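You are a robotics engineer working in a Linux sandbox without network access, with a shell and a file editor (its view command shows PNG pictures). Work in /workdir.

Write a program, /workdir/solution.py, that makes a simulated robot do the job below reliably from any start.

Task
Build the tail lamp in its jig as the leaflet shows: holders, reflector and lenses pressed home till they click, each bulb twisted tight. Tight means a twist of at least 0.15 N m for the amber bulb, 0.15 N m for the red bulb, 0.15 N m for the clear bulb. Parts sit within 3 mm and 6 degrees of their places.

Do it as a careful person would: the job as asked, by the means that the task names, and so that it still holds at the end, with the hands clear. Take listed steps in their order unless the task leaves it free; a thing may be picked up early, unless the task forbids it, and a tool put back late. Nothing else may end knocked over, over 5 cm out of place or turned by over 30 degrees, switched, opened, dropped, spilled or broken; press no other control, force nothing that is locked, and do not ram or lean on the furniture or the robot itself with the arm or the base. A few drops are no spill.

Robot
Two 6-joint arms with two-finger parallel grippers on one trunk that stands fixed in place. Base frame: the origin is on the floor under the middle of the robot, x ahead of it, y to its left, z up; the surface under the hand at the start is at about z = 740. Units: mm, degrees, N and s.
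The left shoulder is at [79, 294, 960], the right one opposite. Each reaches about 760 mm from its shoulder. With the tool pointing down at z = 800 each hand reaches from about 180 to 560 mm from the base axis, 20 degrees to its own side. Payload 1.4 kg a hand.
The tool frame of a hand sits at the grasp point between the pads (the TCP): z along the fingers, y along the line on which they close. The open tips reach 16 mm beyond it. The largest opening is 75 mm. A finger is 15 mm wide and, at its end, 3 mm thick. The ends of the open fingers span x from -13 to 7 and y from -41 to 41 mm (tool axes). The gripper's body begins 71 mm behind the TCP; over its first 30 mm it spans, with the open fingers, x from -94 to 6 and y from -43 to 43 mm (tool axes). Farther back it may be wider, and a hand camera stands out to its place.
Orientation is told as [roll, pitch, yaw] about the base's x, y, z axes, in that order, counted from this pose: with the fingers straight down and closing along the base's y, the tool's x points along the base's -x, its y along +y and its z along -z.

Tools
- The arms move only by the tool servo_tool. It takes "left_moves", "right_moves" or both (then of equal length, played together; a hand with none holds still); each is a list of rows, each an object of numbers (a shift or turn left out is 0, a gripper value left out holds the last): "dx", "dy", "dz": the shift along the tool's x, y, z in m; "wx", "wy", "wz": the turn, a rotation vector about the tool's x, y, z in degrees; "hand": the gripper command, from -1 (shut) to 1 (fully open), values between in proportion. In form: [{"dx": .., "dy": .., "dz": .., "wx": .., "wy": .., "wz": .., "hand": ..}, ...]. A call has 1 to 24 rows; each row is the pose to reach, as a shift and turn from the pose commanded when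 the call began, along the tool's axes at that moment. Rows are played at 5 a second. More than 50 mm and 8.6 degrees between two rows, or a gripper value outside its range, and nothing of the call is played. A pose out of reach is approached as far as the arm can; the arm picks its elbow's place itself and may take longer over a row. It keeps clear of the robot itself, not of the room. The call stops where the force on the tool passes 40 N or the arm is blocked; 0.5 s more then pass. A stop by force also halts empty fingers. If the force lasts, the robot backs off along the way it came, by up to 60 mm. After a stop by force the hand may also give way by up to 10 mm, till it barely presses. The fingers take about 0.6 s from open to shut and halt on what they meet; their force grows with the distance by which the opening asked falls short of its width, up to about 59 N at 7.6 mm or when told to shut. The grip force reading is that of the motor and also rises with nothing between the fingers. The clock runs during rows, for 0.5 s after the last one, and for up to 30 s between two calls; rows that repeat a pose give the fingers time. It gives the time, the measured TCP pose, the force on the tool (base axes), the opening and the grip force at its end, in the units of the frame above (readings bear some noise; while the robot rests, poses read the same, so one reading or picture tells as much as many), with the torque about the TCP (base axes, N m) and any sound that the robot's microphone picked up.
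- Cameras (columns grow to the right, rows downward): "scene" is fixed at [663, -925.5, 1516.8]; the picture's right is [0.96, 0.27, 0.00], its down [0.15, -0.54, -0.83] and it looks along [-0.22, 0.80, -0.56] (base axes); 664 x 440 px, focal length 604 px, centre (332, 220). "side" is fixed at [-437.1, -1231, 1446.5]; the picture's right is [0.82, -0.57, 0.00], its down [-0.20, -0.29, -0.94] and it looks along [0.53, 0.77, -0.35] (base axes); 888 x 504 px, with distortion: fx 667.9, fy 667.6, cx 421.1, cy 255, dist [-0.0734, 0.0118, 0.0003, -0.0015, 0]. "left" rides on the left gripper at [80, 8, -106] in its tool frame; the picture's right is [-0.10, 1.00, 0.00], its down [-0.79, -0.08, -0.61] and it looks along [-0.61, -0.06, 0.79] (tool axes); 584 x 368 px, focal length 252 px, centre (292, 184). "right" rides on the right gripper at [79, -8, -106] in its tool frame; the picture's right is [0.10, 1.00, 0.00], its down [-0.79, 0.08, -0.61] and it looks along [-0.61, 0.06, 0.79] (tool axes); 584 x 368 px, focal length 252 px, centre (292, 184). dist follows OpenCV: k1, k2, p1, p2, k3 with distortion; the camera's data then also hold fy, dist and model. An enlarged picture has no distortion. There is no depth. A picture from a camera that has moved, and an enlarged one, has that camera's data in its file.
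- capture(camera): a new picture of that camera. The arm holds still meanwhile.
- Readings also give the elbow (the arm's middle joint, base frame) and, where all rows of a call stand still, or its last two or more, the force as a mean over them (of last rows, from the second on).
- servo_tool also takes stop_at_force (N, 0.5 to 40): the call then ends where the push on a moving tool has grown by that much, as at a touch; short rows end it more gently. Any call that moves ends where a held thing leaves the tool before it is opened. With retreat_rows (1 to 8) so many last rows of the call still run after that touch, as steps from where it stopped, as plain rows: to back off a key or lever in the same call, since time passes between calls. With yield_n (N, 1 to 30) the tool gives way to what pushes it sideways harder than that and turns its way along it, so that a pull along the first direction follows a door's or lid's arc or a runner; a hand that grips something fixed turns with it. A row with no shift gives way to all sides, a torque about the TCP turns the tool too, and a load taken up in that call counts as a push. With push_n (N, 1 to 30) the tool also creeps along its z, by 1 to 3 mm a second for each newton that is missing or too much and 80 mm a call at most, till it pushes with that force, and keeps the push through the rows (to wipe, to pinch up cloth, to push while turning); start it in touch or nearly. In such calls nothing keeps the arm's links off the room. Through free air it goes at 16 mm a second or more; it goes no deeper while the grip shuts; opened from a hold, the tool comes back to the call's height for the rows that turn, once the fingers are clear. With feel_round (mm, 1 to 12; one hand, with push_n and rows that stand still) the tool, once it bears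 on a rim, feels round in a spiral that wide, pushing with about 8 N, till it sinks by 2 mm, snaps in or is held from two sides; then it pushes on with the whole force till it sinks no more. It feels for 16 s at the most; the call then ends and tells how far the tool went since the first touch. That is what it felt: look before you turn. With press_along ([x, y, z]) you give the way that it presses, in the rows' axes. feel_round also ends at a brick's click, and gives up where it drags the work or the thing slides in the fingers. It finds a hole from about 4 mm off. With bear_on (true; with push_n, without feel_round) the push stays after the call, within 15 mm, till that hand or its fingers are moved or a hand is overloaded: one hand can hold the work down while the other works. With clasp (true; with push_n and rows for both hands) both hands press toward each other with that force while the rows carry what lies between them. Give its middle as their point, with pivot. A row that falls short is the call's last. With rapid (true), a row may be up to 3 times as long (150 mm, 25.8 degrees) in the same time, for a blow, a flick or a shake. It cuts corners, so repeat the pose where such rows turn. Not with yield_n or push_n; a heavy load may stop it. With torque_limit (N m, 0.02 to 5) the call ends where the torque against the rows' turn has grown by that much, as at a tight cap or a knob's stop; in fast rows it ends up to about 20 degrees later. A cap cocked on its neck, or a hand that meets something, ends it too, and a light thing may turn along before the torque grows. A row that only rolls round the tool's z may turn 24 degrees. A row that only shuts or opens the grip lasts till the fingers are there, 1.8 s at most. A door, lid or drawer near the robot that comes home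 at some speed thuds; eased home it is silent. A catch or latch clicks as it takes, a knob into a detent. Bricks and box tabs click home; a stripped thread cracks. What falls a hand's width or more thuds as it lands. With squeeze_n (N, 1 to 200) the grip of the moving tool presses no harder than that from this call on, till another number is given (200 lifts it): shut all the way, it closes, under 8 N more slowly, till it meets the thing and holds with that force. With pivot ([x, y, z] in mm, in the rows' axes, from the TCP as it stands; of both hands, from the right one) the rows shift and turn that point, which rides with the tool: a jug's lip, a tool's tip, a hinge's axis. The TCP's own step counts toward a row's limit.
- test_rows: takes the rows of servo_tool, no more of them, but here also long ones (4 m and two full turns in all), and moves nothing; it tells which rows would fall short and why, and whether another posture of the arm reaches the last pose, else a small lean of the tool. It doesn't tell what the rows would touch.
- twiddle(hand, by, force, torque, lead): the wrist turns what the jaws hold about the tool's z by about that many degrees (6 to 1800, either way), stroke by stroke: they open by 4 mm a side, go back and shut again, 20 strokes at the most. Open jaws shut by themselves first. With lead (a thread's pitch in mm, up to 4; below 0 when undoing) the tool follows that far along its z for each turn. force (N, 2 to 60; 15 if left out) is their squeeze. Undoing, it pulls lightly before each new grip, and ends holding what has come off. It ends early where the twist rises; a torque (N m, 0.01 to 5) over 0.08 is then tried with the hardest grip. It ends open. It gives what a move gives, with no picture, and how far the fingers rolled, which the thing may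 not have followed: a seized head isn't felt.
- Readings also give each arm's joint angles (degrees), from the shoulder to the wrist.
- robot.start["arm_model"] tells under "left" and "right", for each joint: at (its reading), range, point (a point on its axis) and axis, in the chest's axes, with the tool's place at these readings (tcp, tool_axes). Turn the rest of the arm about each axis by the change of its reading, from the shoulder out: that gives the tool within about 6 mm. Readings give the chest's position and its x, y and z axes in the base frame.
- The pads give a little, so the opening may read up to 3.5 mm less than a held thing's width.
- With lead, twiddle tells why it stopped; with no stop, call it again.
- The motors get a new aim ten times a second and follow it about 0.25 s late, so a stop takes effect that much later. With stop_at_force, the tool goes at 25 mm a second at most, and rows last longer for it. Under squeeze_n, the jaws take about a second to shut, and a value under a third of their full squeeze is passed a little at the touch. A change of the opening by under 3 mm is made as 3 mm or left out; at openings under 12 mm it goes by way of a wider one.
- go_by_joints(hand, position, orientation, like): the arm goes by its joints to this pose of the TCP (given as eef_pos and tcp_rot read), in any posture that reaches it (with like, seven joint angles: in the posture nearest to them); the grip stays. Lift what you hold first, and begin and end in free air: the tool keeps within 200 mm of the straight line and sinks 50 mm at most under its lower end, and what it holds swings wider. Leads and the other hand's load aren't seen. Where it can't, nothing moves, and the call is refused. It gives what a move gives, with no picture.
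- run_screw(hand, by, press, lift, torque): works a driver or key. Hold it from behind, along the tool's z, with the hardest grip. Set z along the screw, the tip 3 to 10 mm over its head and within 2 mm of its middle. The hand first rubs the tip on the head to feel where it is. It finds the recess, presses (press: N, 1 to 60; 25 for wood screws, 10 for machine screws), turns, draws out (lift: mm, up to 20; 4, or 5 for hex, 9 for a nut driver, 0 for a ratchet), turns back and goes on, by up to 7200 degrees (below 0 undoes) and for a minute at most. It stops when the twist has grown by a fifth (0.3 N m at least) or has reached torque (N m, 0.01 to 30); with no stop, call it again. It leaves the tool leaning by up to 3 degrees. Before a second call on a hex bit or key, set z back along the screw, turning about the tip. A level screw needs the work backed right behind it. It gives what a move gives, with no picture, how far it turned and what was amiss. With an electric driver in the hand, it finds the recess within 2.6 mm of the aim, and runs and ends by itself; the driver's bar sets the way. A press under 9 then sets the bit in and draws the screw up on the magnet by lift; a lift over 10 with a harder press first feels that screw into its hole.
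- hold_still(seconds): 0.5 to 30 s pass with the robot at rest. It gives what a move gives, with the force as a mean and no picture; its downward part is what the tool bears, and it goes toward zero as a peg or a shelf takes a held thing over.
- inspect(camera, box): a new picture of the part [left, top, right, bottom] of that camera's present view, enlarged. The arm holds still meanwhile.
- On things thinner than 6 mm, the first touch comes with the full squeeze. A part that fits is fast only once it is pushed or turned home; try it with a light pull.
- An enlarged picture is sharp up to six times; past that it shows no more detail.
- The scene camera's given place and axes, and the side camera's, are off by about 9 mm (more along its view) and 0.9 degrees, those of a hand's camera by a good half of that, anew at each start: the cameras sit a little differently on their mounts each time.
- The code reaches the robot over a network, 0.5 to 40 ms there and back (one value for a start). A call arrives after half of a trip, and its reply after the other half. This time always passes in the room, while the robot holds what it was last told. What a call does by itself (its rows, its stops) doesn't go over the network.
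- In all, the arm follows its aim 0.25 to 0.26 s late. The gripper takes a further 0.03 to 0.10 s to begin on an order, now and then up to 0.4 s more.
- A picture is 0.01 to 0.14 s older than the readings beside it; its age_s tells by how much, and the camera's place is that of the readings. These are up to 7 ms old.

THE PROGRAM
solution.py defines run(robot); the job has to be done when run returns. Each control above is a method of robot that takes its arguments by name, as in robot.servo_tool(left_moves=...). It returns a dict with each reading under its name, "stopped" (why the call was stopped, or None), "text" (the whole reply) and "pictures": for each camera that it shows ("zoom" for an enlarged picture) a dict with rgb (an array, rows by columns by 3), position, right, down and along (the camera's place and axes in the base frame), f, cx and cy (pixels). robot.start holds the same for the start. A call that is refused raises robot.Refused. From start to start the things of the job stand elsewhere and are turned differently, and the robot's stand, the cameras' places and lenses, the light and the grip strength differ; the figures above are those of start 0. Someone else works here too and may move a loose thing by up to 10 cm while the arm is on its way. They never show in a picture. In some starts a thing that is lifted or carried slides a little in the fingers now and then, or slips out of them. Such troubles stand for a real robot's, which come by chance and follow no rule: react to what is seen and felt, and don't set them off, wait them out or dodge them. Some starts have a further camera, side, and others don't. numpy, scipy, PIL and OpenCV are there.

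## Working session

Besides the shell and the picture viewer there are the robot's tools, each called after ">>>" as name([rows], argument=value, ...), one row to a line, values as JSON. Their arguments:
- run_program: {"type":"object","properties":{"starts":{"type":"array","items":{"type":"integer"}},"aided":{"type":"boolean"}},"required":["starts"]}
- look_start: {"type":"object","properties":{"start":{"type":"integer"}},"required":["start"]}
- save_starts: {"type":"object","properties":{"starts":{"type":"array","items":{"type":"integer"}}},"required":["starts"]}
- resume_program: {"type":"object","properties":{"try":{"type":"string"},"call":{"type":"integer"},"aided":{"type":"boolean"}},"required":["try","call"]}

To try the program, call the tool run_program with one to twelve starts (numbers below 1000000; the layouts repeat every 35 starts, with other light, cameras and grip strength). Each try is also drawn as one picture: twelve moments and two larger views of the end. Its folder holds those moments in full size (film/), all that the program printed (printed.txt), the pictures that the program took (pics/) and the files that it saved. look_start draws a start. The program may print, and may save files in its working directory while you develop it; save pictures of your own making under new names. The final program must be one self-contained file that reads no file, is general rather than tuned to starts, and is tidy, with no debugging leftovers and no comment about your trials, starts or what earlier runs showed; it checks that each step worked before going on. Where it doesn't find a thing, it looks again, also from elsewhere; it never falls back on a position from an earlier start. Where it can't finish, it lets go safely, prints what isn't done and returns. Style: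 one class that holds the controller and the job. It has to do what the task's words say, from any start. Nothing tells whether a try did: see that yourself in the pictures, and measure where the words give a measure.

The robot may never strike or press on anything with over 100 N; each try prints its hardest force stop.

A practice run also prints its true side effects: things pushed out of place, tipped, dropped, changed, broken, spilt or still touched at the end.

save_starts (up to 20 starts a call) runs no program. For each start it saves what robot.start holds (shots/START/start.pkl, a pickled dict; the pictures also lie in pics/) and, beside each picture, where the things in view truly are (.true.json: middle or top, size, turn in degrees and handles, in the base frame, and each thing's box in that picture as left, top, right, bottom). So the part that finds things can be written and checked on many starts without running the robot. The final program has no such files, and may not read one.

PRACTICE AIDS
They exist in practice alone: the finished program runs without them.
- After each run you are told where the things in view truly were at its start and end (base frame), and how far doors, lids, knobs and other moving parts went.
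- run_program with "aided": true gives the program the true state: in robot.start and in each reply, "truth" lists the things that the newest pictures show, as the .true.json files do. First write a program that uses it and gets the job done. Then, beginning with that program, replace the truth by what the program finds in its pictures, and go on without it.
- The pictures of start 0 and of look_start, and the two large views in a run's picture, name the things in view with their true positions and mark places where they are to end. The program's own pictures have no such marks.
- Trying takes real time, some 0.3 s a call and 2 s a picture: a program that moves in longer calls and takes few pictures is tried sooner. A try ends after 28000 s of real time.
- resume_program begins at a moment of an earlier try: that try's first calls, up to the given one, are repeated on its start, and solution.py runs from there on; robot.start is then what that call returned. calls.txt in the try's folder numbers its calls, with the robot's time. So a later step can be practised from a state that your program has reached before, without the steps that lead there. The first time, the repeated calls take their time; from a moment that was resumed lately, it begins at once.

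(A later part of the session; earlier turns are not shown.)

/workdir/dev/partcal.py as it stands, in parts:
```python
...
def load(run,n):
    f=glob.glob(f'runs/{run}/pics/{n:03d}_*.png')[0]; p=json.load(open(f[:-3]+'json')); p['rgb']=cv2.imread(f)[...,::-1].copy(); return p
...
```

```bash
cd /workdir; cat dev/kin.py dev/mont.py dev/partcal.py dev/list.py; python3 dev/list.py | head -80; ls start0/pics shots/3 shots/3/pics
```

```text
import numpy as np, time, pickle, os
from scipy.spatial.transform import Rotation as Rot
R0=np.diag([-1.,1,-1]); SIDE={'left':1,'right':-1}
def rpy(r): return Rot.from_euler('xyz',r,degrees=True).as_matrix()@R0
def to_rpy(R): return Rot.from_matrix(R@R0).as_euler('xyz',degrees=True)
def rv(v): return Rot.from_rotvec(np.radians(v)).as_matrix()
def lg(R): return np.degrees(Rot.from_matrix(R).as_rotvec())
def Rx(a): return rv([a,0,0])
def Ry(a): return rv([0,a,0])
def Rz(a): return rv([0,0,a])
LO=np.array([-148,-88,2,-88,2,-118.]);HI=np.array([173,118,175,88,178,118.])
def fk(h,q):
    s=SIDE[h]; Z=Rz(-s*q[0]); a2=q[1];a3=a2+q[2]-90;a4=a3+q[3]-90
    W=np.array([60,300*s,960.])+Z@(np.array([20,0,0])+Ry(a2)@[0,0,264]+Ry(a3)@[245,0,60]+Ry(a4)@[0,0,-74])
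    R=Z@Ry(a4)@Rx(s*(q[4]-90))@Rz(s*q[5])@R0
    return W+R@[44,0,166.3],R
def ik(h,p,R):
    s=SIDE[h]; W=np.array(p)-R@[44,0,166.3]-[60,300*s,960.]
    ph=np.degrees(np.arctan2(W[1],W[0])); M=Rz(-ph)@R@R0
    b=np.degrees(np.arcsin(-M[1,2]));a4=np.degrees(np.arctan2(M[0,2],M[2,2]));c=np.degrees(np.arctan2(M[1,0],M[1,1]))
    v=Rz(-ph)@W-[20,0,0]-Ry(a4)@[0,0,-74]; d=np.hypot(v[0],v[2]); L=np.hypot(245,60)
    ca=(264**2+d*d-L*L)/(2*264*d); cb=(264**2+L*L-d*d)/(2*264*L)
    if abs(ca)>1 or abs(cb)>1: return None
    a2=np.degrees(np.arctan2(v[0],v[2])-np.arccos(ca)); q3=180-np.degrees(np.arccos(cb))+np.degrees(np.arctan2(60,245))
    q=np.array([-s*ph,a2,q3,a4-(a2+q3-90)+90,90+s*b,s*c])
    return q
def ok(h,p,R,m=3):
    q=ik(h,p,R); return q is not None and (q>LO+m).all() and (q<HI-m).all() and q[2]>24
def q6(r,h): return np.array(r[h+'_joint angles'])[[0,1,3,4,5,6]]
def cam_of(h,p,R):
    s=SIDE[h]; return np.array(p)+R@[79.5,8*s,-107.3]
class A:
    def __init__(s,robot):
        s.r=robot; s.last=robot.start; s.log=[('start',{},robot.start,None,0)]
        s.cmd={h:(np.array(robot.start[h+'_eef_pos']),rpy(robot.start[h+'_tcp_rot'])) for h in('left','right')}
    def call(s,name,**kw):
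        t=time.time(); r=getattr(s.r,name)(**kw); s.log.append((name,kw,r,dict(s.cmd),time.time()-t))
        if 'clock' in r: s.last=r
        return r
    def save(s): pickle.dump(s.log,open('log.pkl','wb'))
    def pose(s,h): return np.array(s.last[h+'_eef_pos']),rpy(s.last[h+'_tcp_rot'])
    def go(s,h,p,R=None,hand=None,step=40,hold=0,**kw):
        p0,Q=s.cmd[h]
        if R is None: R=Q
        d=Q.T@(np.array(p)-p0); w=lg(Q.T@R)
        n=max(1,int(np.ceil(max(np.linalg.norm(d)/step,np.linalg.norm(w)/8))))
        if n+hold>24:
            s.go(h,(p0+p)/2,Q@rv(w/2),hand,step); return s.go(h,p,R,hand,step,hold,**kw)
        rows=[dict(zip(('dx','dy','dz','wx','wy','wz'),[float(v) for v in list(d*k/n/1000)+list(w*k/n)])) for k in list(range(1,n+1))+[n]*hold]
        if hand is not None:
            for r in rows: r['hand']=hand
        s.cmd[h]=(np.array(p,float),R)
        return s.call('servo_tool',**{h+'_moves':rows},**kw)
    def truth(s,name):
        for e in s.log[::-1]:
            for t in e[2].get('truth',[]) or []:
                if t['name']==name: return t
    def zoom(s,h,P,size):
        p,R=s.pose(h); c=cam_of(h,p,R); k=s.r.start['pictures'][h]; R1=rpy(s.r.start[h+'_tcp_rot'])
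        C=R@R1.T@np.array([k['right'],k['down'],k['along']]).T
        v=C.T@(np.array(P)-c); u=v[:2]/v[2]*252+[292,184]; hh=size/v[2]*252/2; ww=hh*584/368
        return s.call('inspect',camera=h,box=[int(max(0,u[0]-ww)),int(max(0,u[1]-hh)),int(min(584,u[0]+ww)),int(min(368,u[1]+hh))])
def view(h,P,dist,yaw,pitch,up=20,roll=0):
    R=Rz(yaw)@rpy([roll,pitch,0]); a=np.radians(37.5-up); d=R@np.array([-np.sin(a),-0.04*SIDE[h],np.cos(a)])
    return np.array(P)-d*dist-R@[79.5,8*SIDE[h],-107.3],R
def travel(a,h,p,R,zsafe=900):
    """joint-space travel in short straight steps"""
    p0,Q=a.cmd[h]; q0=ik(h,p0,Q); q1=ik(h,p,R)
    n=max(1,int(np.ceil(max(np.abs(q1-q0).max()/5,np.linalg.norm(p-p0)/30))))
    P=[fk(h,q0+(q1-q0)*k/n) for k in range(1,n+1)]
    while P:
        p0,Q=a.cmd[h]; rows=[]
        for pp,RR in P[:18]:
            rows.append(dict(zip(('dx','dy','dz','wx','wy','wz'),[float(v) for v in list(Q.T@(pp-p0)/1000)+list(lg(Q.T@RR))])))
            a.cmd[h]=(pp,RR)
        P=P[18:]
        a.call('servo_tool',**{h+'_moves':rows})
import sys,cv2,numpy as np
def mont(files,cols,scale=1.0,out='/tmp/m.png',labels=None,size=None):
    ims=[cv2.imread(f) if isinstance(f,str) else f for f in files]
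    if size: 
        ims=[cv2.resize(i,None,fx=min(size[0]/i.shape[1],size[1]/i.shape[0]),fy=min(size[0]/i.shape[1],size[1]/i.shape[0]),interpolation=cv2.INTER_CUBIC) for i in ims]
    elif scale!=1: ims=[cv2.resize(i,None,fx=scale,fy=scale,interpolation=cv2.INTER_CUBIC if scale>1 else cv2.INTER_AREA) for i in ims]
    h=max(i.shape[0] for i in ims); w=max(i.shape[1] for i in ims)
    rows=(len(ims)+cols-1)//cols
    M=np.zeros((rows*h,cols*w,3),np.uint8)
    for k,i in enumerate(ims):
        if i.ndim==2: i=cv2.cvtColor(i,cv2.COLOR_GRAY2BGR)
        i=i.copy()
        lab=labels[k] if labels else (files[k][-28:] if isinstance(files[k],str) else str(k))
        cv2.putText(i,lab,(3,12),0,0.4,(0,255,255),1)
        M[k//cols*h:k//cols*h+i.shape[0],k%cols*w:k%cols*w+i.shape[1]]=i
    cv2.imwrite(out,M)
if __name__=='__main__':
    mont(sys.argv[3:],int(sys.argv[1]),float(sys.argv[2]))
import sys; sys.path.insert(0,'dev')
from jigcal import *
import glob,json
def load(run,n):
    f=glob.glob(f'runs/{run}/pics/{n:03d}_*.png')[0]; p=json.load(open(f[:-3]+'json')); p['rgb']=cv2.imread(f)[...,::-1].copy(); return p
def G(P): return type('g',(),P)
def holder(P,cue=ANY):
    g=G(P)
    return join(solid([ring(g.r1-g.c,0),ring(g.r1,g.ch),ring(g.r1,g.f0)],cue,True,1),solid([ring(16,g.f0),ring(16,g.f1)],cue,True,1),solid([ring(g.r2,g.f1),ring(g.r2,g.H)],cue,True,1),
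       painted(ring(g.b0,g.H),ANY),painted(ring(g.b1,g.H-g.bd),ANY),painted(ring(g.b2,g.H-g.bd),ANY))
def bulb(P,cue=ANY):
    g=G(P)
    gl=[ring(g.R*np.cos(a),g.zc+g.R*np.sin(a),n=32) for a in np.radians(np.arange(-30,90,12))]
    return join(solid([ring(g.r-g.c,0),ring(g.r,g.c),ring(g.r,g.z1)],ANY,False,1),solid([ring(g.r2,g.z1)]+gl,cue,False,1))
def lens(P,cue=ANY):
    g=G(P)
    return solid([rect(-28,28,-28,28,0,g.r),rect(-g.t,g.t,-g.t,g.t,g.h-g.c,g.r),rect(-g.t+g.c,g.t-g.c,-g.t+g.c,g.t-g.c,g.h,g.r)],cue,False,1.5)
def housing(P):
    g=G(P); parts=[solid([rect(-118,118,-29,29,z) for z in(0,g.h)],DARK,True,3)]
    for k,cue in enumerate(([-.5,1,-.5],[-.5,-.2,1],[.7,.7,-1])):
        x=g.x0+62*k
        parts+=[painted(ring(g.r0,g.h,x),cue),painted(ring(g.r1,g.h,x),-np.array(cue),sign=1),painted(ring(g.r2,g.h,x),ANY)]
        for a in range(4):
            w=[rect(g.ci,g.co-c,-g.cl,g.cl,z) for z,c in((g.h,0),(g.H-g.cz,0),(g.H,g.cc))]
            parts.append(solid([np.vstack(w)@rv([0,0,90*a]).T+[x,0,0]],ANY,True))
    for s in(-1,1):
        parts.append(solid([rect(*sorted((g.fx+s*g.fi,g.fx+s*(g.fi+g.fw))),-g.fj-g.fw,g.fj+g.fw,z) for z in(g.h,g.fh)],ANY,True))
        parts.append(solid([rect(g.fx-g.fi,g.fx+g.fi,*sorted((s*g.fj,s*(g.fj+g.fw))),z) for z in(g.h,g.fh)],ANY,True))
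    return join(*parts)
def init(make,P,pics,TW,sig,masks):
    M=make(P); Ts=[]; rng=np.random.default_rng(0)
    for p,m,T in zip(pics,masks,TW):
        best=None
        for k in range(40):
            f=fit(p,M,inv(camT(p))@pose(rng.normal(0,8,3)*[1,1,0])@T,sig,(30,20,14,10,7,5),m)
            if f and(best is None or f['w'].sum()>best['w'].sum()): best=f
        Ts.append(best['T'])
    return Ts
IT=[(12,9)]*3+[(9,7)]*3+[(6,5),(5,4),(4,3),(4,3),(3,3),(3,2),(2,2),(2,2)]
def lying(c,yaw,tilt,h): return pose(c,rv([0,0,yaw])@rv([0,tilt,0]))@pose([0,0,-h/2])
if __name__=='__main__':
    R='005_start0'; out=[]
    w=sys.argv[1]
    if w=='housing':
        pics=[load(R,n) for n in(4,8,13,16,20,23)]; masks=[None]*6
        P=dict(h=18,H=24,x0=-86,r0=19.5,r1=16.5,r2=14.5,ci=21,co=24.5,cl=22,cz=2,cc=1.5,fx=94,fi=16,fj=24,fw=2.5,fh=22)
        Ts=init(housing,P,pics,[pose([278,122,740],rv([0,0,90]))]*6,(8,8,8,3,3,3),masks)
        F=shape_fit(housing,P,list(P),pics,Ts,IT,masks)
    if w=='holder':
        pics=[load(R,n) for n in(26,31,53,57,62)]; masks=[None]*5
        P=dict(r1=13,c=1.5,ch=1.5,f0=12,f1=14.5,r2=13,H=30,b0=10.2,b1=9,b2=7.8,bd=1)
        Ts=init(lambda P:holder(P,[.5,.5,-1]),P,pics[:2],[pose([436,128,748])]*2,(8,8,8,3,3,3),masks)+init(lambda P:holder(P,[-.5,-.5,1]),P,pics[2:],[lying([359,9,756],184,90,30)]*3,(8,8,8,5,5,5),masks)
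        F=shape_fit(holder,P,[k for k in P if k!='H'],pics,Ts,IT,masks)
    if w=='lens':
        pics=[load(R,n) for n in(38,41,45,48)]; masks=[None]*4; mk=lambda P:lens(P,[1,-.3,-.7])
        P=dict(r=4,t=27,h=56,c=1)
        Ts=init(mk,P,pics,[pose([552,135,740],rv([0,0,80]))]+[pose([361,349,740],rv([0,0,-20]))]*3,(8,8,8,2,2,2),masks)
        F=shape_fit(mk,P,list(P),pics,Ts,IT,masks)
    if w=='bulb':
        pics=[load(R,n) for n in(34,67,31)]; masks=[None]*3
        P=dict(R=13,zc=34,r=7.5,c=1.5,z1=17,r2=7.5)
        Ts=init(lambda P:bulb(P,[1,-.5,-.5]),P,pics[:1],[lying([419,75,759],-144,81,47)],(8,8,8,3,12,3),masks)+init(lambda P:bulb(P,[-.7,-.3,1]),P,pics[1:2],[lying([482,-176,761],110,81,47)],(8,8,8,3,22,3),masks)
        pics=pics[:2]
        F=shape_fit(bulb,P,[k for k in P if k!='R'],pics,Ts,IT,masks)
    mont([draw(p,[f],1.2) for p,f in zip(pics,F)][:6],3 if len(pics)>4 else 2,out=f'/tmp/{w}.png')
import json,pickle,sys
for s in range(35):
    th={}
    for c in ['scene','left','right','side']:
        try: t=json.load(open(f'shots/{s}/pics/000_{c}.true.json'))
        except: continue
        for o in t['things']: th[o['name']]=o
    st=pickle.load(open(f'shots/{s}/start.pkl','rb'))
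    print('==',s,list(st['pictures']),st['left_eef_pos'],st['right_eef_pos'],st['chest position'],st['pictures']['scene']['position'])
    print('   '+'; '.join(f"{n.replace(' bulb holder','H').replace('tail lamp ','')} {[int(v) for v in o['centre']]} y{o.get('yaw'):.0f} t{o.get('tilt')}" for n,o in th.items() if 'yaw' in o))
== 0 ['scene', 'right', 'left', 'side'] [338.0, 208.4, 959.6] [323.0, -91.1, 959.8] [-0.1, 0.1, 959.9] [ 663.  -925.5 1516.8]
   housing [278, 122, 752] y90 t0; greenH [217, 132, 755] y96 t0; blueH [359, 9, 756] y94 t90; yellowH [436, 128, 763] y-170 t0; amber bulb [259, -201, 751] y123 t81; red bulb [419, 75, 759] y36 t81; clear bulb [482, -176, 761] y-83 t81; red reflector [598, -161, 747] y-116 t0; amber lens [361, 349, 768] y-20 t0; red lens [552, 135, 768] y80 t0; clear lens [543, 332, 768] y-153 t0; bulb board [406, -224, 751] y-89 t0; leaflet [730, 116, 873] y-97 t0
== 1 ['scene', 'right', 'left', 'side'] [341.6, 198.3, 959.9] [284.5, -422.5, 958.8] [0.0, -0.1, 960.0] [ 202.7 -502.7 1626. ]
   housing [373, 141, 752] y81 t0; greenH [454, 161, 763] y179 t0; blueH [292, -100, 755] y160 t0; yellowH [648, -55, 755] y31 t0; amber bulb [397, -42, 751] y-63 t81; red bulb [287, -131, 751] y66 t81; clear bulb [425, -306, 751] y-60 t81; red reflector [632, -127, 747] y-31 t0; amber lens [430, 318, 768] y-122 t0; red lens [586, 309, 768] y-130 t0; clear lens [325, 354, 768] y108 t0; orange plug [348, -553, 747] y-180 t90; white plug [394, -553, 747] y-180 t90
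== 2 ['scene', 'right', 'left', 'side'] [310.6, 126.7, 959.6] [261.4, -79.4, 1011.8] [0.0, -0.1, 959.9] [ 590.6 -438.6 1559.6]
   housing [282, 54, 752] y77 t0; greenH [327, -329, 765] y-34 t0; blueH [548, -127, 755] y-16 t0; yellowH [396, -89, 763] y-98 t0; amber bulb [543, -209, 751] y-165 t81; red bulb [553, -24, 751] y-26 t81; clear bulb [270, -160, 751] y-63 t81; red reflector [256, -266, 747] y134 t0; amber lens [427, 314, 768] y69 t0; red lens [514, 221, 768] y116 t0; clear lens [358, 230, 768] y-171 t0; bulb board [416, -322, 751] y-91 t0; leaflet [730, 13, 873] y-84 t0
== 3 ['scene', 'right', 'left', 'side'] [320.0, 96.8, 960.0] [255.0, -462.2, 995.7] [-0.0, 0.0, 960.0] [ 476.9 -807.6 1338.5]
   housing [339, 69, 752] y99 t0; greenH [273, -183, 755] y47 t0; blueH [486, -95, 763] y-174 t0; yellowH [307, -372, 755] y-9 t0; amber bulb [619, -266, 751] y-56 t81; red bulb [631, -166, 751] y61 t81; clear bulb [472, -195, 751] y-104 t81; red reflector [343, -143, 747] y-104 t0; amber lens [606, 173, 768] y12 t0; red lens [702, 230, 768] y128 t0; clear lens [411, 293, 768] y43 t0; orange plug [348, -653, 747] y-180 t90; bulb board [447, -313, 751] y-78 t0
== 4 ['scene', 'right', 'left', 'side'] [293.7, 403.0, 956.7] [291.1, -267.5, 959.5] [-0.1, -0.1, 960.1] [  22.1  359.6 1718.4]
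   housing [365, 0, 752] y-96 t0; greenH [611, -220, 755] y-156 t0; blueH [383, -366, 765] y-93 t0; yellowH [590, -350, 756] y171 t102; amber bulb [501, -24, 759] y-162 t81; red bulb [447, -248, 751] y-161 t81; clear bulb [379, -461, 751] y-66 t81; red reflector [385, -220, 747] y-135 t0; amber lens [617, -87, 768] y-34 t0; red lens [605, 171, 768] y108 t0; clear lens [615, 78, 768] y-88 t0; bulb board [465, -341, 751] y-84 t0
== 5 ['scene', 'right', 'left', 'side'] [241.9, 480.2, 983.5] [316.0, -108.9, 960.4] [0.2, -0.1, 960.1] [ 688.1 -603.  1405.9]
   housing [314, 63, 752] y-87 t0; greenH [592, -225, 755] y106 t0; blueH [255, -108, 755] y-152 t0; yellowH [603, 6, 755] y-58 t0; amber bulb [433, 128, 759] y50 t81; red bulb [226, 57, 751] y92 t81; clear bulb [369, -335, 751] y-164 t81; red reflector [595, -57, 747] y2 t0; amber lens [479, 263, 768] y53 t0; red lens [581, 146, 768] y147 t0; clear lens [313, 236, 768] y-64 t0; bulb board [352, -245, 751] y-109 t0
== 6 ['scene', 'right', 'left', 'side'] [311.7, 122.2, 987.3] [354.3, -174.8, 959.9] [0.1, -0.1, 960.1] [ 282.  -790.  1449.6]
   housing [330, 51, 752] y-89 t0; greenH [398, -140, 755] y-158 t0; blueH [316, -395, 755] y147 t0; yellowH [555, -402, 755] y-57 t0; amber bulb [426, -165, 751] y5 t81; red bulb [556, -191, 751] y142 t81; clear bulb [498, -58, 759] y25 t81; red reflector [395, -437, 747] y-168 t0; amber lens [568, 204, 768] y108 t0; red lens [385, 381, 768] y-75 t0; clear lens [397, 245, 768] y29 t0; bulb board [449, -275, 751] y-90 t0; leaflet [745, -51, 873] y-85 t0
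== 7 ['scene', 'right', 'left', 'side'] [322.2, 94.3, 959.6] [353.1, -177.1, 960.1] [0.1, 0.0, 960.0] [ 749.  -475.2 1561.4]
   housing [324, 76, 752] y-81 t0; greenH [505, -62, 763] y-93 t0; blueH [608, -83, 755] y143 t0; yellowH [415, 35, 755] y-38 t0; amber bulb [288, -302, 751] y175 t81; red bulb [307, -408, 751] y-19 t81; clear bulb [361, -153, 751] y138 t81; red reflector [602, -202, 747] y29 t0; amber lens [605, 95, 768] y-90 t0; red lens [567, 228, 768] y-155 t0; clear lens [416, 258, 768] y-29 t0; bulb board [459, -285, 751] y-93 t0; leaflet [783, -108, 873] y-82 t0
== 8 ['scene', 'right', 'left', 'side'] [311.1, 120.5, 981.5] [263.3, -452.6, 1016.9] [-0.1, 0.2, 959.9] [ 689.6 -724.7 1461.4]
   housing [308, -39, 752] y-86 t0; greenH [428, -106, 755] y-32 t0; blueH [545, -14, 763] y93 t0; yellowH [440, -464, 755] y12 t0; amber bulb [583, -216, 751] y113 t81; red bulb [430, -286, 761] y-10 t81; clear bulb [455, -234, 751] y-81 t81; red reflector [313, -244, 747] y22 t0; amber lens [459, 341, 768] y-79 t0; red lens [387, 138, 768] y150 t0; clear lens [616, 319, 768] y-140 t0; bulb board [449, -325, 751] y-90 t0; orange plug [348, -703, 747] y180 t90
< truncated lines 189-191 >
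...623.8 -867.2 1769.6]
   housing [251, 72, 752] y-75 t0; greenH [511, -115, 755] y170 t0; blueH [405, -35, 763] y148 t0; yellowH [244, -153, 755] y36 t0; amber bulb [470, -195, 751] y25 t81; red bulb [415, -128, 759] y23 t81; clear bulb [224, -356, 751] y56 t81; red reflector [502, -51, 747] y118 t0; amber lens [312, 286, 768] y112 t0; red lens [567, 133, 768] y26 t0; clear lens [470, 315, 768] y-16 t0; bulb board [349, -325, 751] y-90 t0; leaflet [689, -140, 873] y-97 t0
== 11 ['scene', 'right', 'left', 'side'] [310.8, 121.5, 960.0] [308.8, -127.6, 992.9] [-0.1, -0.1, 959.9] [ 742.7 -374.6 1591.6]
   housing [259, -28, 752] y-92 t0; greenH [307, -360, 765] y78 t0; blueH [563, -151, 755] y-151 t0; yellowH [478, -190, 755] y107 t0; amber bulb [268, -236, 751] y-103 t81; red bulb [346, 0, 751] y-122 t81; clear bulb [373, -410, 751] y96 t81; red reflector [340, -98, 747] y-124 t0; amber lens [390, 285, 768] y-163 t0; red lens [483, 218, 768] y-78 t0; clear lens [270, 290, 768] y160 t0; bulb board [401, -309, 751] y-93 t0; leaflet [674, 111, 873] y-87 t0
== 12 ['scene', 'right', 'left', 'side'] [308.4, 128.3, 959.9] [290.9, -164.0, 983.0] [-0.1, 0.1, 960.0] [ 757.  -494.2 1541.7]
   housing [541, 90, 752] y92 t0; greenH [321, -140, 755] y179 t102; blueH [260, -117, 755] y-31 t0; yellowH [214, -243, 755] y88 t102; amber bulb [430, -402, 751] y-118 t81; red bulb [278, -360, 751] y-64 t81; clear bulb [517, -177, 751] y119 t81; red reflector [317, -64, 747] y-171 t0; amber lens [334, 351, 768] y124 t0; red lens [505, 282, 768] y93 t0; clear lens [299, 64, 768] y61 t0; bulb board [354, -244, 751] y-86 t0; leaflet [715, 15, 873] y-86 t0
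== 13 ['scene', 'right', 'left', 'side'] [325.8, 225.0, 959.9] [281.5, -424.6, 982.7] [-0.1, -0.1, 960.0] [ 207.2 -493.5 1654.9]
   housing [391, 165, 752] y118 t0; greenH [524, 82, 763] y42 t0; blueH [648, -144, 755] y-26 t0; yellowH [593, -34, 763] y14 t0; amber bulb [358, -209, 751] y163 t81; red bulb [458, -197, 761] y-38 t81; clear bulb [573, -76, 751] y10 t81; red reflector [369, -18, 747] y113 t0; amber lens [530, 340, 768] y-151 t0; red lens [732, 329, 768] y60 t0; clear lens [509, 486, 768] y45 t0; orange plug [398, -553, 747] y180 t90; white plug [486, -553, 747] y180 t90
== 14 ['scene', 'right', 'left', 'side'] [322.2, 229.9, 959.4] [281.9, -426.5, 957.8] [0.0, 0.0, 959.9] [  818.6 -1336.7  1904.7]
   housing [350, 50, 752] y114 t0; greenH [646, -118, 755] y17 t0; blueH [414, -124, 755] y98 t0; yellowH [449, -250, 765] y-45 t0; amber bulb [311, -136, 751] y141 t81; red bulb [333, -332, 751] y152 t81; clear bulb [587, 62, 751] y126 t81; red reflector [302, -189, 747] y-81 t0; amber lens [440, 309, 768] y96 t0; red lens [564, 257, 768] y-94 t0; clear lens [321, 281, 768] y-8 t0; orange plug [348, -603, 747] y-180 t90; white plug [394, -603, 747] y-180 t90
== 15 ['scene', 'right', 'left', 'side'] [330.6, 288.8, 959.6] [302.6, -384.7, 958.7] [-0.0, 0.2, 960.1] [ 649.7 -568.5 1491.5]
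   housing [304, 192, 752] y112 t0; greenH [545, 2, 755] y-34 t0; blueH [402, -157, 765] y-139 t0; yellowH [488, -269, 755] y-178 t0; amber bulb [268, -90, 751] y56 t81; red bulb [428, 30, 759] y149 t81; clear bulb [335, -31, 751] y172 t81; red reflector [554, 91, 747] y87 t0; amber lens [402, 470, 768] y146 t0; red lens [549, 178, 768] y-66 t0; clear lens [280, 413, 768] y-54 t0; orange plug [298, -553, 747] y-180 t90; white plug [344, -553, 747] y-180 t90
== 16 ['scene', 'right', 'left', 'side'] [291.7, 269.2, 1004.3] [303.3, -380.6, 957.8] [0.0, 0.3, 959.9] [ 227.8 -372.  1718. ]
   housing [522, 464, 752] y-81 t0; greenH [757, -39, 755] y-127 t0; blueH [548, 88, 763] y129 t0; yellowH [432, 2, 755] y-37 t0; amber bulb [486, -131, 761] y97 t81; red bulb [479, -214, 751] y138 t81; clear bulb [557, -32, 751] y-127 t81; red reflector [577, -270, 747] y-85 t0; amber lens [621, 336, 768] y167 t0; red lens [415, 365, 768] y70 t0; clear lens [411, 499, 768] y128 t0; orange plug [398, -503, 747] y180 t90; white plug [444, -503, 747] y-180 t90
== 17 ['scene', 'right', 'left', 'side'] [326.2, 79.7, 959.8] [287.5, -170.2, 1016.5] [0.1, -0.2, 960.1] [ 762.7 -508.3 1604.6]
   housing [354, 38, 752] y-86 t0; greenH [400, -171, 755] y169 t0; blueH [306, -379, 755] y-123 t0; yellowH [516, -68, 763] y-42 t0; amber bulb [561, -181, 754] y58 t99; red bulb [310, -227, 751] y121 t81; clear bulb [459, -254, 755] y120 t104; red reflector [484, -447, 747] y151 t0; amber lens [547, 307, 768] y-54 t0; red lens [529, 208, 768] y-29 t0; clear lens [445, 286, 768] y-2 t0; bulb board [443, -327, 751] y-91 t0
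== 18 ['scene', 'right', 'left', 'side'] [310.5, 246.5, 994.5] [293.4, -403.2, 959.2] [0.2, -0.2, 960.1] [ 758.4 -441.5 1534.7]
   housing [247, 259, 752] y89 t0; greenH [400, -234, 756] y0 t90; blueH [266, -25, 755] y-7 t0; yellowH [407, -36, 756] y146 t102; amber bulb [499, -34, 751] y-85 t81; red bulb [457, -262, 751] y-175 t81; clear bulb [553, -81, 751] y37 t81; red reflector [333, 101, 747] y101 t0; amber lens [577, 247, 768] y-165 t0; red lens [445, 376, 768] y141 t0; clear lens [341, 268, 768] y127 t0; orange plug [256, -503, 747] y-180 t90; white plug [344, -503, 747] y-180 t90
== 19 ['scene', 'right', 'left', 'side'] [312.0, 118.8, 987.7] [307.3, -131.0, 995.4] [-0.0, 0.2, 960.1] [ 668.3 -914.4 1652. ]
   housing [302, -5, 752] y94 t0; greenH [470, -315, 755] y-97 t0; blueH [535, -231, 755] y-107 t0; yellowH [335, -218, 765] y136 t0; amber bulb [385, -320, 751] y70 t81; red bulb [438, -2, 759] y-95 t81; clear bulb [226, -52, 751] y138 t81; red reflector [248, -168, 747] y170 t0; amber lens [339, 294, 768] y117 t0; red lens [631, 349, 768] y-67 t0; clear lens [512, 387, 768] y2 t0; bulb board [391, -218, 751] y-89 t0
== 20 ['scene', 'right', 'left', 'side'] [310.1, 247.3, 959.5] [286.7, -416.4, 958.8] [-0.1, 0.1, 959.8] [ 664.4 -520.5 1593.2]
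   housing [294, 130, 752] y-98 t0; greenH [626, -281, 755] y76 t0; blueH [505, -327, 755] y-133 t0; yellowH [404, -395, 755] y-135 t0; amber bulb [440, -8, 759] y40 t81; red bulb [354, -66, 751] y89 t81; clear bulb [487, 10, 759] y-65 t81; red reflector [253, -69, 747] y92 t0; amber lens [379, 378, 768] y-76 t0; red lens [609, 311, 768] y15 t0; clear lens [536, 420, 768] y-61 t0; orange plug [256, -603, 747] y-180 t90
== 21 ['scene', 'right', 'left', 'side'] [246.2, 482.8, 958.6] [272.6, -439.9, 997.7] [0.0, -0.0, 960.0] [ 767.   441.  1679.2]
   housing [373, 367, 752] y59 t0; greenH [629, -224, 755] y106 t0; blueH [378, -190, 765] y-99 t0; yellowH [526, 147, 763] y-72 t0; amber bulb [455, -245, 761] y-86 t81; red bulb [618, -50, 751] y-58 t81; clear bulb [329, -212, 755] y173 t102; red reflector [376, -24, 747] y-27 t0; amber lens [538, 307, 768] y-52 t0; red lens [576, 458, 768] y180 t0; clear lens [615, 160, 768] y-91 t0; orange plug [348, -553, 747] y180 t90; white plug [394, -553, 747] y-180 t90
== 22 ['scene', 'right', 'left', 'side'] [304.7, 251.3, 1024.2] [292.4, -405.2, 957.0] [-0.0, 0.1, 960.0] [ 601.1 -684.1 1405.2]
   housing [299, 272, 752] y88 t0; greenH [458, 185, 763] y-180 t0; blueH [404, -68, 755] y-98 t0; yellowH [359, -358, 755] y-132 t0; amber bulb [525, 30, 751] y9 t81; red bulb [459, -104, 751] y146 t81; clear bulb [532, -226, 751] y90 t81; red reflector [324, -20, 747] y-25 t0; amber lens [566, 364, 768] y-113 t0; red lens [570, 223, 768] y-144 t0; clear lens [408, 393, 768] y-163 t0; orange plug [256, -553, 747] y-180 t90; white plug [344, -553, 747] y-180 t90
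== 23 ['scene', 'right', 'left', 'side'] [309.9, 124.3, 960.0] [246.5, -473.2, 1021.9] [0.1, -0.1, 960.1] [ 510.9 -778.8 1464. ]
   housing [385, -64, 752] y-91 t0; greenH [662, -76, 755] y58 t0; blueH [400, -335, 765] y-2 t0; yellowH [342, -335, 755] y91 t0; amber bulb [641, -277, 751] y81 t81; red bulb [475, -416, 751] y86 t81; clear bulb [464, -52, 751] y-148 t81; red reflector [632, -204, 747] y-117 t0; amber lens [429, 330, 768] y-104 t0; red lens [584, 214, 768] y-94 t0; clear lens [444, 144, 768] y105 t0; orange plug [398, -653, 747] y-180 t90; white plug [444, -653, 747] y-180 t90
== 24 ['scene', 'right', 'left', 'side'] [322.6, 230.2, 959.8] [294.9, -401.1, 957.9] [0.0, 0.0, 960.1] [ 677.3 -487.4 1628.2]
   housing [359, 177, 752] y-86 t0; greenH [362, -53, 755] y-74 t0; blueH [455, 153, 755] y95 t102; yellowH [466, -15, 755] y-136 t0; amber bulb [623, -214, 751] y88 t81; red bulb [686, -102, 751] y-3 t81; clear bulb [464, -155, 761] y-121 t81; red reflector [358, -148, 747] y95 t0; amber lens [615, 487, 768] y15 t0; red lens [500, 450, 768] y-52 t0; clear lens [390, 379, 768] y82 t0; orange plug [398, -503, 747] y-180 t90; white plug [444, -503, 747] y-180 t90
== 25 ['scene', 'right', 'left', 'side'] [262.1, 74.4, 1010.7] [294.6, -157.0, 999.8] [-0.2, -0.1, 960.0] [  -4.6 -758.5 1333.6]
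   housing [306, -26, 752] y-88 t0; greenH [503, -343, 765] y-55 t0; blueH [598, -23, 755] y-95 t0; yellowH [645, -117, 755] y-148 t0; amber bulb [518, 6, 759] y-59 t81; red bulb [420, -421, 751] y82 t81; clear bulb [485, -416, 751] y65 t81; red reflector [609, -184, 747] y-29 t0; amber lens [633, 235, 768] y-139 t0; red lens [440, 208, 768] y180 t0; clear lens [322, 148, 768] y119 t0; bulb board [433, -276, 751] y-102 t0
== 26 ['scene', 'right', 'left', 'side'] [303.7, 255.0, 959.4] [304.4, -379.1, 956.7] [-0.1, -0.1, 960.0] [ -50.8 -310.1 1602.1]
   housing [298, 226, 752] y-88 t0; greenH [261, -126, 755] y98 t0; blueH [447, 64, 763] y-119 t0; yellowH [556, -145, 755] y-141 t0; amber bulb [573, 68, 751] y129 t81; red bulb [255, -68, 751] y-66 t81; clear bulb [365, 172, 751] y104 t81; red reflector [300, 9, 747] y-87 t0; amber lens [563, 184, 768] y93 t0; red lens [486, 368, 768] y-171 t0; clear lens [393, 369, 768] y-126 t0; orange plug [256, -503, 747] y-180 t90; white plug [344, -503, 747] y-180 t90
== 27 ['scene', 'right', 'left', 'side'] [313.1, 117.0, 960.1] [351.7, -180.2, 959.9] [-0.1, -0.1, 960.0] [ 771.6 -545.6 1466.3]
   housing [287, 0, 752] y-63 t0; greenH [244, -177, 755] y-115 t0; blueH [552, -165, 755] y169 t0; yellowH [442, 30, 763] y103 t0; amber bulb [434, -329, 751] y-68 t81; red bulb [457, -123, 751] y29 t81; clear bulb [559, -98, 751] y15 t81; red reflector [335, -371, 747] y36 t0; amber lens [529, 272, 768] y-77 t0; red lens [378, 389, 768] y-148 t0; clear lens [265, 315, 768] y-37 t0; bulb board [399, -225, 751] y-90 t0
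== 28 ['scene', 'right', 'left', 'side'] [313.4, 120.4, 959.5] [313.5, -116.5, 960.4] [0.1, -0.0, 960.0] [ 694.5 -901.5 1816.2]
   housing [645, -29, 752] y94 t0; greenH [489, -370, 755] y-128 t0; blueH [539, 52, 763] y113 t0; yellowH [355, -48, 755] y1 t0; amber bulb [380, -127, 751] y-169 t81; red bulb [394, -194, 751] y176 t81; clear bulb [340, -159, 751] y-53 t81; red reflector [625, -403, 747] y-101 t0; amber lens [576, 280, 768] y140 t0; red lens [692, 239, 768] y-92 t0; clear lens [432, 192, 768] y-58 t0; bulb board [544, -246, 751] y-82 t0
== 29 ['scene', 'right', 'left', 'side'] [286.0, 173.5, 1017.9] [283.3, -422.4, 956.5] [0.1, -0.0, 960.1] [  610.6 -1044.7  1543.7]
   housing [359, 186, 752] y-110 t0; greenH [496, 180, 763] y-150 t0; blueH [461, -286, 755] y-150 t0; yellowH [313, -38, 755] y33 t0; amber bulb [582, -14, 751] y-115 t81; red bulb [473, -148, 761] y65 t81; clear bulb [341, -177, 755] y-178 t102; red reflector [628, -158, 747] y58 t0; amber lens [619, 185, 768] y118 t0; red lens [553, 384, 768] y-169 t0; clear lens [402, 512, 768] y-6 t0; orange plug [348, -503, 747] y-180 t90; white plug [394, -503, 747] y-180 t90
== 30 ['scene', 'right', 'left', 'side'] [267.9, 327.5, 959.4] [310.3, -361.0, 959.1] [-0.1, -0.3, 960.0] [ 570.5 -848.3 1818. ]
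   housing [292, 104, 752] y-89 t0; greenH [389, -248, 755] y-7 t0; blueH [372, 54, 755] y-44 t0; yellowH [453, 76, 763] y-85 t0; amber bulb [439, 151, 759] y127 t81; red bulb [549, -5, 751] y-145 t81; clear bulb [206, 123, 751] y154 t81; red reflector [583, 116, 747] y170 t0; amber lens [444, 350, 768] y176 t0; red lens [623, 344, 768] y-148 t0; clear lens [278, 284, 768] y36 t0; orange plug [256, -503, 747] y-180 t90; white plug [344, -503, 747] y-180 t90
== 31 ['scene', 'right', 'left', 'side'] [314.1, 113.0, 960.2] [254.5, -465.1, 958.5] [-0.2, 0.1, 959.9] [ 768.8 -524.8 1568.5]
   housing [351, 189, 752] y-94 t0; greenH [266, -199, 755] y-56 t0; blueH [350, -401, 755] y169 t0; yellowH [550, -106, 755] y6 t0; amber bulb [244, -294, 751] y126 t81; red bulb [487, -128, 759] y-75 t81; clear bulb [368, -122, 751] y-39 t81; red reflector [280, -83, 747] y-162 t0; amber lens [478, 291, 768] y3 t0; red lens [261, 322, 768] y-94 t0; clear lens [638, 274, 768] y-111 t0; orange plug [298, -653, 747] y180 t90; white plug [344, -653, 747] y-180 t90
== 32 ['scene', 'right', 'left', 'side'] [301.6, 142.2, 996.5] [273.9, -442.5, 958.8] [0.2, -0.1, 960.0] [ 419.8 -639.9 1580. ]
   housing [389, 76, 752] y-86 t0; greenH [467, 94, 755] y15 t0; blueH [459, 3, 755] y-38 t102; yellowH [549, -428, 755] y94 t0; amber bulb [341, -196, 751] y-96 t81; red bulb [338, -48, 751] y67 t81; clear bulb [379, -106, 751] y104 t81; red reflector [658, -162, 747] y165 t0; amber lens [640, 186, 768] y-93 t0; red lens [645, -31, 768] y-158 t0; clear lens [413, 335, 768] y130 t0; orange plug [398, -653, 747] y-180 t90; white plug [444, -653, 747] y-180 t90
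== 33 ['scene', 'right', 'left', 'side'] [293.4, 160.6, 991.0] [307.8, -130.3, 993.4] [-0.0, 0.0, 960.1] [ 729.9  401.7 1646.5]
   housing [291, 170, 752] y-95 t0; greenH [291, -65, 755] y88 t0; blueH [519, -194, 755] y-102 t102; yellowH [244, -185, 755] y-64 t0; amber bulb [268, -311, 751] y160 t81; red bulb [375, -309, 751] y118 t81; clear bulb [444, 41, 759] y166 t81; red reflector [563, -20, 747] y-74 t0; amber lens [572, 90, 768] y-83 t0; red lens [524, 259, 768] y68 t0; clear lens [677, 328, 768] y48 t0; bulb board [388, -215, 751] y-90 t0
== 34 ['scene', 'right', 'left', 'side'] [348.0, 189.5, 960.0] [278.3, -429.4, 958.3] [0.2, -0.1, 960.1] [ 590.7 -776.5 1399.7]
   housing [271, 105, 752] y83 t0; greenH [567, -267, 765] y0 t0; blueH [381, -41, 755] y-154 t0; yellowH [325, -161, 755] y-112 t0; amber bulb [445, -166, 751] y-148 t81; red bulb [587, -4, 751] y114 t81; clear bulb [535, -133, 751] y-67 t81; red reflector [296, -86, 747] y-161 t0; amber lens [623, 348, 768] y-127 t0; red lens [531, 303, 768] y-167 t0; clear lens [403, 275, 768] y-65 t0; orange plug [256, -603, 747] y-180 t90; white plug [344, -603, 747] y-180 t90
shots/3:
pics
start.pkl

shots/3/pics:
000_left.json
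000_left.png
000_left.true.json
000_right.json
000_right.png
000_right.true.json
000_scene.json
000_scene.png
000_scene.true.json
000_side.json
000_side.png
000_side.true.json

start0/pics:
000_left.json
000_left.png
000_right.json
000_right.png
000_scene.json
000_scene.png
000_side.json
000_side.png
```

View /workdir/start0/pics/000_scene.png

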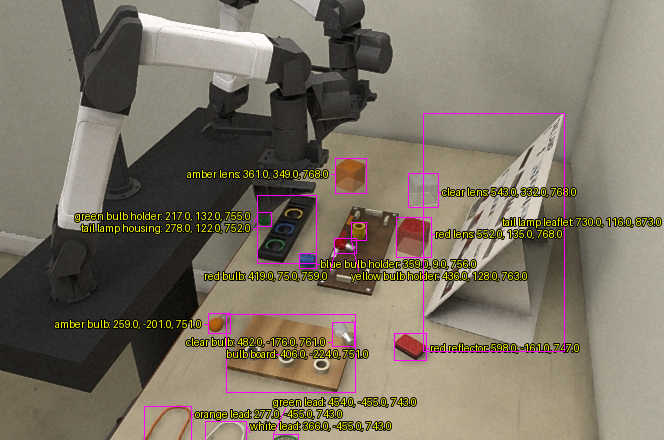

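View /workdir/start0/pics/000_left.png

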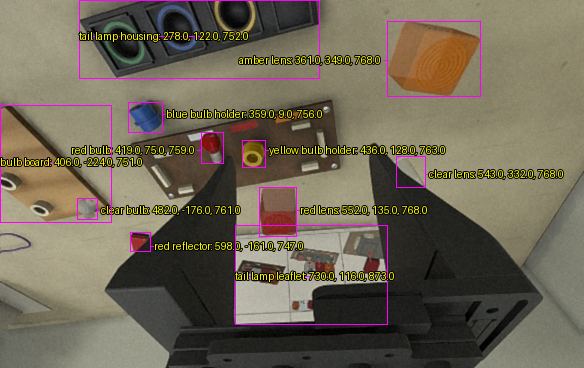

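```bash
cd /workdir; cat dev/colstat.py; python3 - <<'E'
import json
print(json.dumps(json.load(open('shots/3/pics/000_left.true.json')))[:900])
E
python3 dev/mont.py 3 1 shots/{1,4,7,12,17,21,25,28,33}/pics/000_left.png
```

```text
import sys; sys.path.insert(0,'dev')
import pickle,json,cv2,numpy as np
from mont import mont
for s in range(0,35,2):
    st=pickle.load(open(f'shots/{s}/start.pkl','rb')); o=[]
    for h in('left','right'):
        im=st['pictures'][h]['rgb'][:150].reshape(-1,3).astype(float); im=im[im.sum(1)>300]
        m=np.median(im,0); o.append((m.astype(int).tolist(),np.log(m[[0,2]]/m[1]).round(2).tolist()))
    print(s,o)
{"time_s": 0.0, "things": [{"name": "tail lamp housing", "centre": [339.0, 69.0, 752.0], "size": [236.0, 58.0, 24.0], "yaw": 99.0, "tilt": 0, "foot_top_z": [740.0, 764.0], "box": [163, 56, 354, 140]}, {"name": "green bulb holder", "centre": [273.0, -183.0, 755.0], "size": [32.0, 32.0, 30.0], "yaw": 47.0, "tilt": 0, "foot_top_z": [740.0, 770.0], "box": [7, 37, 54, 69]}, {"name": "blue bulb holder", "centre": [486.0, -95.0, 763.0], "size": [32.0, 32.0, 30.0], "yaw": -174.0, "tilt": 0, "foot_top_z": [748.0, 778.0], "box": [154, 190, 178, 214]}, {"name": "yellow bulb holder", "centre": [307.0, -372.0, 755.0], "size": [32.0, 32.0, 30.0], "yaw": -9.0, "tilt": 0, "foot_top_z": [740.0, 770.0]}, {"name": "amber bulb", "centre": [619.0, -266.0, 751.0], "size": [26.0, 26.0, 47.0], "yaw": -56.0, "tilt": 81, "foot_top_z": [732.0, 769.0], "box": [93, 243, 111, 262]}, {"name": "red bulb", "centre": [63
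```

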